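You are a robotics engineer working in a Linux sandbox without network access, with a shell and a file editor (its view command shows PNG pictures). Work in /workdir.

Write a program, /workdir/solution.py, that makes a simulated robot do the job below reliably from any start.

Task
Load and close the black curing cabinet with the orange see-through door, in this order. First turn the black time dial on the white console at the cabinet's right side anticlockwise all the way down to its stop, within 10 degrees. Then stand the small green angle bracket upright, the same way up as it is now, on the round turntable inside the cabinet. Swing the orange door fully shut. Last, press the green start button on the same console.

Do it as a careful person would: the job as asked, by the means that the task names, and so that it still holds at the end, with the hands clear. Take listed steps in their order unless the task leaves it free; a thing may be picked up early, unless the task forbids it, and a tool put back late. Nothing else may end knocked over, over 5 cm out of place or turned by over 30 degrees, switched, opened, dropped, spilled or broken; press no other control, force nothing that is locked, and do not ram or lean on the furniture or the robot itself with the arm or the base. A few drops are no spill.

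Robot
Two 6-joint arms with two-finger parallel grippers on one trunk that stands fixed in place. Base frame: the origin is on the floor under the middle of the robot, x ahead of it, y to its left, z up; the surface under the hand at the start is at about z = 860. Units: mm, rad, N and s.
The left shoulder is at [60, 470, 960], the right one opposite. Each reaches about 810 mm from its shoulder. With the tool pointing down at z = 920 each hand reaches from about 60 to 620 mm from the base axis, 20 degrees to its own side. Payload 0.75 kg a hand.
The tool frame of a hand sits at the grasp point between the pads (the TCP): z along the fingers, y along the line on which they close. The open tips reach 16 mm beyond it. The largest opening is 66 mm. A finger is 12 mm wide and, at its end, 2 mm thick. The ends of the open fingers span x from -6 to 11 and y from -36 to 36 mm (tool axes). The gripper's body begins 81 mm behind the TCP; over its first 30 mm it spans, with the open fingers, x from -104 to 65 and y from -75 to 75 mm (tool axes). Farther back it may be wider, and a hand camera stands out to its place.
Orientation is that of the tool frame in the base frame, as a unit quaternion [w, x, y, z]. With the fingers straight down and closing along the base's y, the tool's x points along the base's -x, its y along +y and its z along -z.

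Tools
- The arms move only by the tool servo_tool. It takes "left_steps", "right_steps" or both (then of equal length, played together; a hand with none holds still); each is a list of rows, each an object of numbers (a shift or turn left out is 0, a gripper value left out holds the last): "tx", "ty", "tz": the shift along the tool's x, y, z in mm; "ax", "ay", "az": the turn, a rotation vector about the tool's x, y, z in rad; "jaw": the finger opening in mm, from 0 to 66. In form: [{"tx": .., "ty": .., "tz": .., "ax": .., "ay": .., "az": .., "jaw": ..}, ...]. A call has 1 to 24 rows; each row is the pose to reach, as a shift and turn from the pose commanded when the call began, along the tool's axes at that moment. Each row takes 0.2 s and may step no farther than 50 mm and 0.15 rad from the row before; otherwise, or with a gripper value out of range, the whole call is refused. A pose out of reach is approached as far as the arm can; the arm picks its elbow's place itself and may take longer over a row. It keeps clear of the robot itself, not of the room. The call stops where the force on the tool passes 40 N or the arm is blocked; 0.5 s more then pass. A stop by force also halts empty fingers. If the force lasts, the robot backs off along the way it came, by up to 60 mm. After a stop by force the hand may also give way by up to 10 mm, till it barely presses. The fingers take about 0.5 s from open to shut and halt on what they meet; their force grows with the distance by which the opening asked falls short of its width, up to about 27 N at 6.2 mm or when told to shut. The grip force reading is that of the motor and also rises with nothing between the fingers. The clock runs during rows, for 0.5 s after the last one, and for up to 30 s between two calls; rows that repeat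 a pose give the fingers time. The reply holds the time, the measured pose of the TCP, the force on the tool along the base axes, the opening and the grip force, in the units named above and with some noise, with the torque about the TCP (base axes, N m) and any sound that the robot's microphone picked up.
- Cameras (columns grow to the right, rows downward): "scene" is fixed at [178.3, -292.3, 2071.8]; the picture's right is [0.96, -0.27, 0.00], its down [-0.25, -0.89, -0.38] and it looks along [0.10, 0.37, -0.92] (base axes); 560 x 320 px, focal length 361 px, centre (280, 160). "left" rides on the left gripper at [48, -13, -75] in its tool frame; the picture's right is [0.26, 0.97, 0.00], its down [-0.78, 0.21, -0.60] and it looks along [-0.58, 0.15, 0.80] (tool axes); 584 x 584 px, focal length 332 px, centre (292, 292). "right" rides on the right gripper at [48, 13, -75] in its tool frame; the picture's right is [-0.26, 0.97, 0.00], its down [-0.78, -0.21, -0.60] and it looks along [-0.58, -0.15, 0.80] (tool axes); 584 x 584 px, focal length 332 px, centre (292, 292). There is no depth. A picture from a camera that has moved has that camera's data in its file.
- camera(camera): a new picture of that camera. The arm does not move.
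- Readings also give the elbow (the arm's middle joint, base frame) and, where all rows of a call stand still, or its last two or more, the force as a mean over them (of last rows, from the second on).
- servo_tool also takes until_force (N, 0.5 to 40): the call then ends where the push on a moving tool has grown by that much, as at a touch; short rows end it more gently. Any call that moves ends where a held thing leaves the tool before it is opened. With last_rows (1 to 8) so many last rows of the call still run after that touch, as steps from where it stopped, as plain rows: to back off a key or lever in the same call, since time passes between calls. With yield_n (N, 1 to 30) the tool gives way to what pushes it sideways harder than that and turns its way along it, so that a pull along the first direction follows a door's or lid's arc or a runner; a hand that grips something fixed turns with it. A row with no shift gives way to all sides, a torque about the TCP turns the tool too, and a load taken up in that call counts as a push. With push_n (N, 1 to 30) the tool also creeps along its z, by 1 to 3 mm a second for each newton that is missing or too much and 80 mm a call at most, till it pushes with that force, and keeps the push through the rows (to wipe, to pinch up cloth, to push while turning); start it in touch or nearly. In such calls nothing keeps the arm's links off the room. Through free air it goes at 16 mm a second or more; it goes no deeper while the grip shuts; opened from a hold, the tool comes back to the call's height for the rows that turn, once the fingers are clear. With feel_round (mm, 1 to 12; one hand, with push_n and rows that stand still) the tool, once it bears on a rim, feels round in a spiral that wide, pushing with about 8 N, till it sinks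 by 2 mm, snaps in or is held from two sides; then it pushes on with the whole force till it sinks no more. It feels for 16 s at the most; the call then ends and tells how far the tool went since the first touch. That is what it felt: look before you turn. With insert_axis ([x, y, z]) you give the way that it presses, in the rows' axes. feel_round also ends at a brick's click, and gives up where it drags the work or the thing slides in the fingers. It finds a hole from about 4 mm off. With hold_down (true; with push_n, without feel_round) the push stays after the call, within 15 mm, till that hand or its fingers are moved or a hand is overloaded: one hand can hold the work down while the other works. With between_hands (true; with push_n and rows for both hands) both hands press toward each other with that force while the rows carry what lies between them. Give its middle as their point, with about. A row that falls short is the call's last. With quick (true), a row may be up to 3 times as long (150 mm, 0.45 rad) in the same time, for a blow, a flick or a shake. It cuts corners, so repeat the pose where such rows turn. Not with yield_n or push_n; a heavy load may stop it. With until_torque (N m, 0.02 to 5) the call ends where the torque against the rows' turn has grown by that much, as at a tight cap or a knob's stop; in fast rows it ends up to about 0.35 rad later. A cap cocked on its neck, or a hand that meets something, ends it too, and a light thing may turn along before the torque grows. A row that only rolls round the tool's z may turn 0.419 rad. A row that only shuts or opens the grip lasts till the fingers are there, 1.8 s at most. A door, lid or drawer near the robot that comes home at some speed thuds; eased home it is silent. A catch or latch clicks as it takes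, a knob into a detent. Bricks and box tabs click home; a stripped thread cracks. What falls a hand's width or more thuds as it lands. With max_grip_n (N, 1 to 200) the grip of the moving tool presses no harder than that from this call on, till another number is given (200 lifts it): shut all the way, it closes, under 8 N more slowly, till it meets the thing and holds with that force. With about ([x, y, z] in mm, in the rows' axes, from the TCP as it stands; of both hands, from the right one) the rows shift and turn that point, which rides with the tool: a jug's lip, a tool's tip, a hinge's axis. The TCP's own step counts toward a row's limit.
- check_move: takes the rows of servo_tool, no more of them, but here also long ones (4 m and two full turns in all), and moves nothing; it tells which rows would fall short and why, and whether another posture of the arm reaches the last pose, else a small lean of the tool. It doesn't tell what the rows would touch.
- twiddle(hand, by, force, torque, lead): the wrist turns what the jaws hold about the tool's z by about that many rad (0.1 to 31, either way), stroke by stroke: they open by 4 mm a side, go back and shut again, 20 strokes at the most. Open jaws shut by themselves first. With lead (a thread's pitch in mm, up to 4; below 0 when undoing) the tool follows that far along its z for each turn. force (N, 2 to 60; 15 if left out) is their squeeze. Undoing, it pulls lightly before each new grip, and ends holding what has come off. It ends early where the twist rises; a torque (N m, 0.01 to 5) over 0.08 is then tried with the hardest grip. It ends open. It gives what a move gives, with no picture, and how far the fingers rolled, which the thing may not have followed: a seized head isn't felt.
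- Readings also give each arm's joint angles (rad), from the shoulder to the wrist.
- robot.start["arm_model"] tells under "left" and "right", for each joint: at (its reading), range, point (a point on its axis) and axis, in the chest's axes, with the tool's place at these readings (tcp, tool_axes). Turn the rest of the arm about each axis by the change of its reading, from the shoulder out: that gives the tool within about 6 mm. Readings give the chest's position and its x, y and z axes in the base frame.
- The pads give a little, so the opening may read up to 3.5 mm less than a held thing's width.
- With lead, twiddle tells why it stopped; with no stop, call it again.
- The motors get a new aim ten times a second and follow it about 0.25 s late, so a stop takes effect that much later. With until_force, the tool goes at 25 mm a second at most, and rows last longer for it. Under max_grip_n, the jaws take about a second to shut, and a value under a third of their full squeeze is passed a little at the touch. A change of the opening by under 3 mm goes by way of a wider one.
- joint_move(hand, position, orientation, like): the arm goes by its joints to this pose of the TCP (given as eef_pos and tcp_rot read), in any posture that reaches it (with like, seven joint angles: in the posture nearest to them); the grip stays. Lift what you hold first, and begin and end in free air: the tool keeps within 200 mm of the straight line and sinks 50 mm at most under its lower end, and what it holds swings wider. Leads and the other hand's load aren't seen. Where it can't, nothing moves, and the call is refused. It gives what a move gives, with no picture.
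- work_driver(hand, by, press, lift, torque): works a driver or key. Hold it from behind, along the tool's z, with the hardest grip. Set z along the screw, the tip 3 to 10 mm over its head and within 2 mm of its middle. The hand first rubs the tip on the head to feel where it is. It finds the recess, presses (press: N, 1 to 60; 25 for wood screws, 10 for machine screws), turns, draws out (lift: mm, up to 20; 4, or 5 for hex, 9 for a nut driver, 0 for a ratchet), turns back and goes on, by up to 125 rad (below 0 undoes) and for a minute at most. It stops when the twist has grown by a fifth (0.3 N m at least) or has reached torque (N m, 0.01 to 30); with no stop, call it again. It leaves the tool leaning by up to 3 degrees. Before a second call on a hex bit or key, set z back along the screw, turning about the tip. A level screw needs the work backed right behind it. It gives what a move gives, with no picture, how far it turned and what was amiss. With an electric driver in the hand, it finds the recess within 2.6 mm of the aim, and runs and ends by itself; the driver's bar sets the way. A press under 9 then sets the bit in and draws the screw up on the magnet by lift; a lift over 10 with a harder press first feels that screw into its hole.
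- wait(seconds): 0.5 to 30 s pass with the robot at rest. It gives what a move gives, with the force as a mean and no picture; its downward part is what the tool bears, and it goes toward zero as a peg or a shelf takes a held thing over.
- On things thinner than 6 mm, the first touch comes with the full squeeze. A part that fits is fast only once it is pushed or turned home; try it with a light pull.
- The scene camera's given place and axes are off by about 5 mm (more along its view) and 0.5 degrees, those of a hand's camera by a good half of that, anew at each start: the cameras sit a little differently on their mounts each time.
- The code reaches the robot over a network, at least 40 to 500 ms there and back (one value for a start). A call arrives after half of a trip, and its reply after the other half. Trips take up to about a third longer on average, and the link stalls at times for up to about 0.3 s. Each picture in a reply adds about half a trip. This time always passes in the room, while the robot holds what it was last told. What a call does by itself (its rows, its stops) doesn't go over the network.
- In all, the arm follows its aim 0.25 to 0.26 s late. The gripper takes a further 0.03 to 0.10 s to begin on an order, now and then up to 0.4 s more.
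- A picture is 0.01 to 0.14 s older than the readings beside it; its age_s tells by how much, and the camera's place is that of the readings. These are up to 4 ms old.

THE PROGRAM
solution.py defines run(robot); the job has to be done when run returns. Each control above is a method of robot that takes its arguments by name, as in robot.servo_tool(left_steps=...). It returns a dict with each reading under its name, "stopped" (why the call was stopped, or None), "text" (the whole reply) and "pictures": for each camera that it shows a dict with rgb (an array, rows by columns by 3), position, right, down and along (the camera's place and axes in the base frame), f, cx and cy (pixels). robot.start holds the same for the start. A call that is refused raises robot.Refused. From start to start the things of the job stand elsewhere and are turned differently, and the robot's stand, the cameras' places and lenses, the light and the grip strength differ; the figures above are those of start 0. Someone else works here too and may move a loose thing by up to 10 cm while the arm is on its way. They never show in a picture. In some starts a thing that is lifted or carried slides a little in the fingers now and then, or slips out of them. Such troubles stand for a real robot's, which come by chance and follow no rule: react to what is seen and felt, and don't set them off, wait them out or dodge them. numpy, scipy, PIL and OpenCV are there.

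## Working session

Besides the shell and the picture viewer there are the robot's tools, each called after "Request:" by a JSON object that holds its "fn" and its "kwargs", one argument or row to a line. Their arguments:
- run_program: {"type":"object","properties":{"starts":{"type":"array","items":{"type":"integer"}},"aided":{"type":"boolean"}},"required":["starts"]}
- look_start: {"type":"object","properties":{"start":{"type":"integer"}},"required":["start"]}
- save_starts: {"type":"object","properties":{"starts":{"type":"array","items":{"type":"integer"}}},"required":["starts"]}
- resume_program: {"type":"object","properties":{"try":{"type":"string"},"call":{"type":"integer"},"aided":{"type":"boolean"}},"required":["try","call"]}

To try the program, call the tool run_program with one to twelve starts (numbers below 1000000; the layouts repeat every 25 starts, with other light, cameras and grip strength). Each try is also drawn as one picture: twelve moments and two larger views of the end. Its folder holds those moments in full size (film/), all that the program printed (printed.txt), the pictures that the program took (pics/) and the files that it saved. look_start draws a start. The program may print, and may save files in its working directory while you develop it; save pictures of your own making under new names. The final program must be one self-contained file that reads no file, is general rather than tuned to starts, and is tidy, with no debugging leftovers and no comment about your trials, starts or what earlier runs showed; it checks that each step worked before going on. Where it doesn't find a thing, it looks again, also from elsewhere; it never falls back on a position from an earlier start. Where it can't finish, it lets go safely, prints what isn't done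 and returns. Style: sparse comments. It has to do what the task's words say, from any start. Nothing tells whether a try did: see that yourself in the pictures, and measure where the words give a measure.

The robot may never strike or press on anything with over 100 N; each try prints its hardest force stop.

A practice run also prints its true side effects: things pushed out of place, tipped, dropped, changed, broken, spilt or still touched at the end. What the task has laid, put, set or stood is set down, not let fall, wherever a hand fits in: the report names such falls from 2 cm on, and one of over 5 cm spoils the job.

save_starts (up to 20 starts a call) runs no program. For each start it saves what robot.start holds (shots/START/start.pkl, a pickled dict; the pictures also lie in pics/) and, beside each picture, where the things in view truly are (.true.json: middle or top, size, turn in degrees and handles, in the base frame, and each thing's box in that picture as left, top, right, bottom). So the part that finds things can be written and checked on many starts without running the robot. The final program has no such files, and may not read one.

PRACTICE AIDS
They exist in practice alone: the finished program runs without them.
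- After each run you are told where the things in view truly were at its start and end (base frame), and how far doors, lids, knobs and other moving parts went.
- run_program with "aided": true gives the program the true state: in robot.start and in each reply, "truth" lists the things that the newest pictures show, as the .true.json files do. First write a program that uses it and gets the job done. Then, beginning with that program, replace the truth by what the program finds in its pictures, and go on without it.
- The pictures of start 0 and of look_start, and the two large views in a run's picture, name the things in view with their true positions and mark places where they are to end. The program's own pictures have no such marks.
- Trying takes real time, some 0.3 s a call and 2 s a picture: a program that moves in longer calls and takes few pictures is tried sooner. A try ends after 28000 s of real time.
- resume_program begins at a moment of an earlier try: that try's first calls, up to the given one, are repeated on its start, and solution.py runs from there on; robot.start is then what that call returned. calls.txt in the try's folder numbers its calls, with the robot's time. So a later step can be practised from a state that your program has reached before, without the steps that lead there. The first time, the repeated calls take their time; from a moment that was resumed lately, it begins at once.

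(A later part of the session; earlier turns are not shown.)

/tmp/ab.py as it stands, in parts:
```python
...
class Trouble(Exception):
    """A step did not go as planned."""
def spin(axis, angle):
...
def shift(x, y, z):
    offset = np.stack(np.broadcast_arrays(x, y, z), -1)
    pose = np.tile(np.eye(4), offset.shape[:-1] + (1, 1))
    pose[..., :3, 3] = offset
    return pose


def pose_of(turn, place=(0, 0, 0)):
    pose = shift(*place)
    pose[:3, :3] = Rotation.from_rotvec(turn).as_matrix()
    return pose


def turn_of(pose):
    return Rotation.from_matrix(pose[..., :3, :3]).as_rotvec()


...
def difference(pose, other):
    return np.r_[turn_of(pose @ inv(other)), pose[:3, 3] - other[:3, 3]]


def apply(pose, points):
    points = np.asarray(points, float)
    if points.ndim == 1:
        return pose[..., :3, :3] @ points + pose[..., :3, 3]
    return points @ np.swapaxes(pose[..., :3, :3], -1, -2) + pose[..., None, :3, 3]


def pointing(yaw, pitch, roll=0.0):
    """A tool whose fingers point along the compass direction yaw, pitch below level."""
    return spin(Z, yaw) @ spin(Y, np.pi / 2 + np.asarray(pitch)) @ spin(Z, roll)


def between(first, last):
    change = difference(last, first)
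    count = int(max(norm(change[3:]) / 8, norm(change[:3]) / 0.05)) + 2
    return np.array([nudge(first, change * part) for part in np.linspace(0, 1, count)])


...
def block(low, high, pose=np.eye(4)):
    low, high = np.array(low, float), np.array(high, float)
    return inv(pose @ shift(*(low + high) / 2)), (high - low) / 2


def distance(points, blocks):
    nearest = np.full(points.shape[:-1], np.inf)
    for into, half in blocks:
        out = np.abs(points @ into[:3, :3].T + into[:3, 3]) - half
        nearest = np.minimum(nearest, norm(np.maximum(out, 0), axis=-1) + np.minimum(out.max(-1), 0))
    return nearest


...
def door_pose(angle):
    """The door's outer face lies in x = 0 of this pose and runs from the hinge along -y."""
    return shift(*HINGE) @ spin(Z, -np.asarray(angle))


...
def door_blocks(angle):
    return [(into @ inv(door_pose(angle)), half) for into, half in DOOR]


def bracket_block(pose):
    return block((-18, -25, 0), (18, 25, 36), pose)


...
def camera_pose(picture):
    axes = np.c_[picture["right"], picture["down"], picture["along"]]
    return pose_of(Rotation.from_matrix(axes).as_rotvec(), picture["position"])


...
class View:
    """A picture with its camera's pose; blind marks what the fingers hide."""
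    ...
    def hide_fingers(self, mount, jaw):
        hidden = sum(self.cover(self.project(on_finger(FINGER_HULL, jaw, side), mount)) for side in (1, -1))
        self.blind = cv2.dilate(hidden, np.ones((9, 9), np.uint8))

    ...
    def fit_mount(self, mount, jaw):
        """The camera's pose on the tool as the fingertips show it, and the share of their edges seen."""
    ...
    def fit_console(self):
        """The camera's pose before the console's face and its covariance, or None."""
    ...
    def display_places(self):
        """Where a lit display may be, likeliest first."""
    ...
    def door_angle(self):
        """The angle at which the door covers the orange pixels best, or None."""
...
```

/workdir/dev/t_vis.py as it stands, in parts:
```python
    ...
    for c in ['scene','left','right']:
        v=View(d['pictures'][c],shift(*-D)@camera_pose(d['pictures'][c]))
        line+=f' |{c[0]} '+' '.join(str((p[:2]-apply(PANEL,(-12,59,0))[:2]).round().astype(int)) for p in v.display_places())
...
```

```bash
cd /workdir; cat > src/c_arm.py <<'E'


LEAN = np.arctan2(60, 300)
UPPER_ARM, FOREARM, HAND = np.hypot(60, 300), 300.0, 199.8
LIMITS = np.array([(-2.9, 2.9), (-1.7, 1.17), (0.42, 2.7), (-2.95, 2.95), (0.22, 2.17), (-2.95, 2.95)])
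HOME = np.array([0, -0.5, 1.5, 0, 2.0, 0])
OPEN = 66.0
PAD = shift(3.5, 0, 6)
FINGERTIP = shift(4.4, 0, 12.4)
TIP_RADIUS = 3.0

# How far friction leaves a joint from its aim when it last moved forward and when it last moved back.
LAG = np.array([(-5, 2, -7, -4, -6, -9), (5, 33, 17, 11, 9, 7)]) / 1000
DEAD_BAND = np.array([1.2, 1.2, 1.5, 4, 3, 6]) / 1000

# Spheres (x, y, z, radius) that fill a finger from its tip back, and the rest of the hand.
FINGER_BALLS = np.array([(4.4, 0, 11, 4.5), (3, 2, 0, 8), (2, 5, -15, 12), (0, 11, -35, 17), (0, 15, -58, 21)])
HAND_BALLS = np.array([(0, y, -94, 19) for y in (-58, -30, 30, 58)]
                      + [(-82, 0, -106, 27), (-45, 0, -115, 22), (52, 13, -85, 17), (52, -13, -85, 17),
                         (0, 0, -115, 33), (0, 0, -160, 33), (0, 0, -HAND, 35)])


def links(joints):
    """The poses of upper arm, forearm and tool, from the shoulder."""
    q = np.moveaxis(joints, -1, 0)
    upper = spin(Z, q[0]) @ spin(Y, q[1] + LEAN)
    fore = upper @ shift(0, 0, UPPER_ARM) @ spin(Y, q[2] - LEAN)
    wrist = spin(Z, q[3]) @ spin(Y, q[4]) @ spin(Z, q[5])
    return upper, fore, fore @ shift(0, 0, FOREARM) @ wrist @ shift(0, 0, HAND)


def joints_for(tool):
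    wrist = apply(tool, (0, 0, -HAND))
    span = norm(wrist, axis=-1)
    swing, rise = np.arctan2(wrist[..., Y], wrist[..., X]), np.arccos(wrist[..., Z] / span)
    at_shoulder, at_wrist = (np.arccos(np.clip((near ** 2 + span ** 2 - far ** 2) / (2 * near * span), -1, 1))
                             for near, far in ((UPPER_ARM, FOREARM), (FOREARM, UPPER_ARM)))
    rest = spin(Y, -rise - at_wrist) @ spin(Z, -swing) @ tool
    return np.stack([swing, rise - at_shoulder - LEAN, at_shoulder + at_wrist + LEAN,
                     np.arctan2(rest[..., 1, 2], rest[..., 0, 2]), np.arccos(np.clip(rest[..., 2, 2], -1, 1)),
                     np.arctan2(rest[..., 2, 1], -rest[..., 2, 0])], -1)


def sweep(first, last):
    return np.linspace(first, last, int(np.abs(last - first).max() / 0.04) + 2)


def strides(path, speed, turn):
    """The number of rows that each step of a joint path takes."""
    steps = inv(links(path[:-1])[2]) @ links(path[1:])[2]
    return np.max([norm(steps[:, :3, 3], axis=1) / speed, norm(turn_of(steps), axis=1) / turn,
                   np.abs(np.diff(path, axis=0)).max(1) / 0.16], axis=0)


def paced(path, speed):
    run = np.r_[0, np.cumsum(strides(path, speed, min(speed / 150, 0.11)) + 1e-6)]
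    stops = np.linspace(0, run[-1], int(run[-1]) + 2)
    return np.stack([np.interp(stops, run, column) for column in path.T], -1)


class Arm:
    """One arm; its joints are the readings plus the offsets learnt on the console."""

    def __init__(self, robot, side):
        self.robot, self.side = robot, side
        self.signs = np.array([-1, 1, 1, -1, 1, -1]) if side == "left" else np.ones(6)
        self.shoulder = shift(60, 470 if side == "left" else -470, 960)
        self.origin = shift(0, 0, -BENCH_HEIGHT) @ self.shoulder
        self.offsets = np.zeros(6)
        self.calibrated = False
        self.lag = LAG.copy()
        self.jaw = OPEN
        self.held = None
        self.aim = None
        self.read(robot.start)
        turn = Rotation.from_quat(np.roll(robot.start[side + "_tcp_rot"], -1)).as_rotvec()
        tool = pose_of(turn, robot.start[side + "_eef_pos"])
        self.stated_mount = inv(tool) @ camera_pose(robot.start["pictures"][side])
        self.mount, self.mount_share = self.stated_mount, 0.5

    def read(self, reply):
        self.reply = reply
        self.readings = np.delete(reply[self.side + "_joint angles"], 2) * self.signs
        self.width = reply[self.side + "_grip_width"]

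    @property
    def joints(self):
        return self.readings + self.offsets

    @property
    def tool(self):
        return self.tool_at(self.joints)

    def tool_at(self, joints):
        return self.origin @ links(joints)[2]

    def solve(self, poses):
        return joints_for(inv(self.origin) @ poses)

    def bearing(self, place):
        return np.arctan2(place[..., Y] - self.origin[Y, 3], place[..., X] - self.origin[X, 3])

    def slack(self, joints):
        """How far joints are from their limits, counting 0.01 rad as a millimetre."""
        readings = joints - self.offsets
        return 100 * np.minimum(readings - LIMITS[:, 0], LIMITS[:, 1] - readings).min(-1)

    def balls(self, joints, jaw, skip=0):
        """Centres and radii of spheres that fill the arm, leaving out so many from each fingertip."""
        upper, fore, tool = (self.origin @ pose for pose in links(joints))
        fingers = [(FINGER_BALLS[skip:] + (0, jaw / 2, 0, 0)) * (1, side, 1, 1) for side in (1, -1)]
        hand = np.vstack(fingers + [HAND_BALLS])
        along = np.outer(np.arange(0, 300, 45), (0, 0, 1))
        centres = np.concatenate([apply(tool, hand[:, :3]), apply(fore, along), apply(upper, along[4:])], -2)
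        return centres, np.r_[hand[:, 3], [35] * 7, [38] * 3]

    def clearance(self, joints, blocks, jaw=OPEN, skip=0):
        centres, radii = self.balls(joints, jaw, skip)
        return (distance(centres, blocks) - radii).min(-1) - (3 if self.calibrated else 15)

    def blocks(self):
        upper, fore, tool = (self.origin @ pose for pose in links(self.joints))
        return [block((-50, -50, -100), (50, 50, UPPER_ARM + 40), upper),
                block((-45, -45, -40), (45, 45, FOREARM + 40), fore),
                block((-110, -78, -HAND), (70, 78, 16), tool)]

    def resync(self):
        """Makes the commanded pose known again, without moving the arm."""
        self.aim = self.readings - self.lag.mean(0) / 2
        pose = self.shoulder @ links(self.aim)[2]
        turn = np.roll(Rotation.from_matrix(pose[:3, :3]).as_quat(), 1)
        try:
            self.read(self.robot.joint_move(hand=self.side, position=pose[:3, 3].tolist(), orientation=turn.tolist(),
                                            like=np.insert(self.aim * self.signs, 2, 0).tolist()))
        except self.robot.Refused:
            self.aim = self.readings

    def send(self, rows):
        self.read(self.robot.servo_tool(**{self.side + "_steps": rows}))
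        if self.reply["stopped"]:
            self.aim = None
            raise Trouble(f"the {self.side} arm stopped: {self.reply['stopped']}")

    def play(self, aims):
        aims = np.vstack([np.linspace(first, last, int(count) + 2)[1:] for first, last, count in
                          zip(aims, aims[1:], strides(aims, 46, 0.14))])
        for part in np.array_split(aims, -(-len(aims) // 24)):
            steps = inv(links(self.aim)[2]) @ links(part)[2]
            self.send([dict(zip(("tx", "ty", "tz", "ax", "ay", "az"), row), jaw=self.jaw)
                       for row in np.c_[steps[:, :3, 3], turn_of(steps)].tolist()])
            self.aim = part[-1]

    def follow(self, path, speed=28, touching=False):
        """Runs along a joint path, leading each joint by what friction holds it back."""
        if self.aim is None:
            self.resync()
        path = path + np.outer(np.linspace(1, 0, len(path)), self.joints - path[0])
        path = paced(path, speed) - self.offsets
        loads = np.ones(path.shape)
        loads[:, 1] = norm(apply(links(path)[2], (0, 0, -110))[:, :2], axis=1) / 360 + 0.01
        aims, reached, way = [self.aim], path[0], np.zeros(6)
        for point, load in zip(path[1:], loads[1:]):
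            moving = np.abs(point - reached) > DEAD_BAND
            way = np.where(moving, np.sign(point - reached), way)
            reached = np.where(moving, point, reached)
            aims.append(np.where(moving, point - np.where(way > 0, *self.lag) * load, aims[-1]))
        self.play(np.array(aims))
        if not touching:
            seen = np.clip((self.readings - self.aim) / loads[-1], LAG - 0.012, LAG + 0.012)
            self.lag += np.array([way > 0, way < 0]) * 0.6 * (seen - self.lag)

    def settle(self, pose, within=1.2):
        for _ in range(4):
            error = difference(pose, self.tool)
            if norm(error[3:]) < within and norm(error[:3]) < 1.5 * DEG:
                return
            self.follow(sweep(self.joints, self.solve(pose)), speed=10)

    def slide(self, pose, speed=12, touching=False):
        path = self.solve(between(self.tool, pose))
        if self.slack(path).min() < -12 or np.abs(np.diff(path, axis=0)).max() > 1:
            raise Trouble(f"the {self.side} arm cannot reach there")
        self.follow(path, speed, touching)

    def grip(self, jaw):
        self.jaw = float(jaw)
        self.send([{"jaw": self.jaw}])

    def view(self, picture=None):
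        picture = picture or self.robot.camera(camera=self.side)["pictures"][self.side]
        self.readings = joints_for(inv(self.shoulder) @ camera_pose(picture) @ inv(self.stated_mount))
        view = View(picture, None)
        if self.width > OPEN - 1.5 and self.mount_share < 0.95:
            mount, share = view.fit_mount(self.stated_mount, OPEN)
            if share > self.mount_share:
                self.mount, self.mount_share = mount, share
        view.pose = self.tool @ self.mount
        view.hide_fingers(self.mount, self.width)
        return view
E
cat > src/d_cell.py <<'E'


JOINT_SPREAD = np.array([1.3, 1.0, 1.2, 2.5, 2.0, 2.2]) * DEG
SIGHTING_NOISE = np.diag(np.square([0.25 * DEG] * 3 + [0.8] * 3))
CONSOLE = apply(PANEL, (0, 25, 0))
CLUTTER = block((-900, -1500, -200), (900, 1500, 35))
GAZE = np.array([0, -0.34, 0.94])
AMPLE = 20.0


class Cell:
    """What is known of the room, and the ways to move and look about in it."""

    def __init__(self, robot):
        self.robot = robot
        self.arms = [Arm(robot, "right"), Arm(robot, "left")]
        self.cabinet = shift(0, 0, BENCH_HEIGHT)
        self.unexplored = True
        self.sightings = []
        self.door = None
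        self.brackets = {}

    def put_cabinet(self, pose):
        self.cabinet = pose
        for arm in self.arms:
            arm.origin = inv(pose) @ arm.shoulder

    def by_nearness(self, place):
        return sorted(self.arms, key=lambda arm: norm(arm.origin[:3, 3] - place) - 300 * arm.calibrated)

    def obstacles(self, arm, but=()):
        """All that an arm has to keep off, apart from the level surfaces."""
        blocks = [block((-75, -75, -100), (75, 75, 30), arm.origin)]
        if self.unexplored:
            return blocks + [block((200, -1500, 0), (900, 1500, 260), inv(self.cabinet) @ shift(0, 0, BENCH_HEIGHT))]
        blocks += FURNITURE + (CONTROLS if "controls" not in but else [])
        if "door" not in but:
            for angle in np.arange(0, 106, 15) * DEG if self.door is None else [self.door]:
                blocks += door_blocks(angle)
        return blocks + [bracket_block(pose) for colour, pose in self.brackets.items() if colour not in but]

    def room(self, arm, joints, jaw=OPEN, but=()):
        """The margin in mm that joint positions leave to the obstacles and to the joints' limits."""
        return np.min([arm.slack(joints), arm.clearance(joints, self.obstacles(arm, but), jaw),
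                       arm.clearance(joints, SUPPORTS, jaw, skip=4) + 6], axis=0)

    def path_room(self, arm, path, jaw=OPEN, but=()):
        if arm.slack(path).min() < 0 or np.abs(np.diff(path, axis=0)).max() > 0.7:
            return -np.inf
        return self.room(arm, path, jaw, but).min()

    def ways_out(self, arm, joints, blocks):
        """Straight retreats from a pose that get no closer to anything."""
        tool, ways = arm.tool_at(joints), [joints[None]]
        least = min(arm.clearance(joints, blocks, arm.jaw), AMPLE)
        back = -tool[:3, 2] * (1, 1, 0)
        for away, up in product((0, 90, 190, 300), (15, 70, 160, 280)):
            path = arm.solve(between(tool, shift(*away * back + (0, 0, up)) @ tool))
            if (arm.slack(path).min() > min(arm.slack(joints), 0) - 4 and np.abs(np.diff(path, axis=0)).max() < 0.7
                    and arm.clearance(path, blocks, arm.jaw).min() > least - max(least / 2, 1)):
                ways.append(path)
        return ways

    def route(self, arm, goal):
        """A free joint path to a goal: straight retreats at both ends, joined in free air."""
        other, = (each for each in self.arms if each is not arm)
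        blocks = self.obstacles(arm) + other.blocks() + SUPPORTS
        options = []
        for out, back in product(self.ways_out(arm, arm.joints, blocks), self.ways_out(arm, goal, blocks)):
            for stops in ((out[-1], back[-1]), (out[-1], HOME, back[-1])):
                middle = np.vstack([sweep(*pair) for pair in zip(stops, stops[1:])])
                options.append((len(out) + len(back) + len(middle), middle, np.vstack([out, middle, back[::-1]])))
        best = (0, None)
        for _, middle, path in sorted(options, key=lambda option: option[0]):
            margin = arm.clearance(middle, blocks + [CLUTTER], arm.jaw).min()
            if margin > AMPLE:
                return path
            if margin > best[0]:
                best = (margin, path)
        if best[1] is None:
            raise Trouble(f"the {arm.side} arm has no free way")
        return best[1]

    def park(self, arm):
        if np.abs(arm.joints - HOME).max() > 0.12:
            arm.follow(self.route(arm, HOME))

    def go(self, arm, goal):
        for other in self.arms:
            if other is not arm:
                self.park(other)
        arm.follow(self.route(arm, goal))

    def viewpoints(self, arm, place, ranges, rolls=(0,), pitches=(45, 60, 75, 90, 105)):
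        """Joint positions in free air from which the hand's camera sees a place beyond its fingers."""
        turn, pitch, roll, far = np.array(list(product(range(-90, 91, 15), pitches, rolls, ranges))).T
        tools = pointing(arm.bearing(place) + turn * DEG, pitch * DEG, roll * DEG)
        tools[:, :3, 3] = place - (tools[:, :3, :3] @ apply(arm.mount, np.outer(far, GAZE))[..., None])[..., 0]
        joints = arm.solve(tools)
        eyes = (tools @ arm.mount)[:, :3, 3]
        rays = place + (eyes - place)[:, None] * np.linspace(0.25, 1, 12)[:, None]
        good = (arm.slack(joints) > 8) & (distance(rays, self.obstacles(arm)).min(1) > 12) & (abs(joints[:, 3]) < 1.7)
        joints = joints[good]
        return joints[arm.clearance(joints, self.obstacles(arm) + SUPPORTS + [CLUTTER]) > AMPLE + 5]

    def look(self, place, ranges=(220, 280, 350, 430), arms=None, pitches=(45, 60, 75, 90, 105)):
        """A close and steep view of a place with the arm that took it, or None twice."""
        place = np.asarray(place, float)
        for arm in arms or self.by_nearness(place):
            options = self.viewpoints(arm, place, ranges, pitches=pitches)
            if len(options):
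                rays = (arm.tool_at(options) @ arm.mount)[:, :3, 3] - place
                far = norm(rays, axis=1)
                cost = far / 150 - 1.5 * rays[:, Z] / far + np.abs(options - arm.joints).max(1) / 2
                arm.jaw = OPEN
                self.go(arm, options[cost.argmin()])
                return arm.view(), arm
        return None, None

    def scene_view(self, picture=None):
        picture = picture or self.robot.camera(camera="scene")["pictures"]["scene"]
        return View(picture, inv(self.cabinet) @ camera_pose(picture))

    def sight_console(self, arm, view):
        """Learns from the console in a view, and corrects that view's pose. Tells whether it was seen."""
        fit = view.fit_console()
        if fit is None:
            return False
        self.sightings.append((arm, arm.readings, fit[0], inv(np.linalg.cholesky(fit[1] + SIGHTING_NOISE))))
        view.pose = PANEL @ fit[0]
        spread = np.r_[300, 300, 3, 5 * DEG, JOINT_SPREAD, JOINT_SPREAD]
        x, y, _ = self.cabinet[:3, 3]

        def unpack(values):
            values = values * spread
            cabinet = shift(*values[:3] + (x, y, BENCH_HEIGHT)) @ spin(Z, values[3])
            return cabinet, dict(zip(self.arms, values[4:].reshape(2, 6)))

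        def misses(values):
            cabinet, offsets = unpack(values)
            into = inv(cabinet @ PANEL)
            rows = [weight @ difference(into @ each.shoulder @ links(readings + offsets[each])[2] @ each.mount, eye)
                    for each, readings, eye, weight in self.sightings]
            return np.concatenate(rows + [values])

        cabinet, offsets = unpack(least_squares(misses, np.zeros(len(spread)), max_nfev=12).x)
        self.put_cabinet(cabinet)
        for each in self.arms:
            each.offsets = offsets[each]
        return True

    def display_hints(self):
        """Places in the base frame that may hold the console: where a display glows, then all along the bench."""
        start = self.robot.start["pictures"]
        for picture in start.values():
            view = self.scene_view(picture)
            yield from apply(self.cabinet, np.reshape(view.display_places(), (-1, 3)))
        yield from apply(self.cabinet, np.reshape(self.scene_view().display_places(), (-1, 3)))
        for x, y in product((560, 420, 700), (-280, 60, -600, 400, 700)):
            yield np.array([x, y, BENCH_HEIGHT + 100])

    def find_console(self):
        for arm in self.arms:
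            arm.slide(shift(0, 0, max(335 - arm.tool[Z, 3], 5)) @ arm.tool, speed=25)
        middle = apply(PANEL, (np.mean(DISPLAY[:2]), np.mean(DISPLAY[2:]), 0))
        for hint in self.display_hints():
            view, arm = self.look(apply(inv(self.cabinet), hint), ranges=(340, 400, 470, 550))
            for place in apply(self.cabinet, np.reshape(view.display_places() if view else [], (-1, 3))):
                self.put_cabinet(shift(*(place - middle)[:2], BENCH_HEIGHT))
                view.pose = arm.tool @ arm.mount
                if self.sight_console(arm, view):
                    self.unexplored = False
                    return
        raise Trouble("the console was not found")

    def calibrate(self, arm):
        """Views the console from postures as unlike each other as possible."""
        if arm.calibrated:
            return
        options = self.viewpoints(arm, CONSOLE, (210, 270, 340), rolls=(-35, 0, 35))
        rays = apply(inv(PANEL), (arm.tool_at(options) @ arm.mount)[:, :3, 3]) - (0, 25, 0)
        options = options[rays[:, Z] > 0.72 * norm(rays, axis=1)]
        seen, tried = 0, [readings for each, readings, _, _ in self.sightings if each is arm] or [arm.joints]
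        while seen < 4:
            if len(tried) > 9 or not len(options):
                raise Trouble(f"the {arm.side} hand gets no good view of the console")
            novelty = norm((options[:, None] - tried) * (3, 2, 2, 1, 1.5, 1), axis=2).min(1)
            tried.append(options[(novelty - 0.3 * norm(options - arm.joints, axis=1)).argmax()])
            arm.jaw = OPEN
            self.go(arm, tried[-1])
            seen += self.sight_console(arm, arm.view())
        arm.calibrated = True

    def measure_door(self):
        """Looks at the door's sweep, from afar and then from nearby if that fails."""
        place = apply(door_pose(60 * DEG if self.door is None else self.door), (0, -130, 150))
        self.door = None
        for spot, ranges in (((-150, 200, 120), (330, 400, 470)), (place, (280, 350)), ((-110, 120, 100), (400, 470))):
            view, _ = self.look(spot, ranges)
            self.door = view and view.door_angle()
            if self.door is not None:
                return view
        raise Trouble("the door was not found")
E
```

```text
(no output)
```

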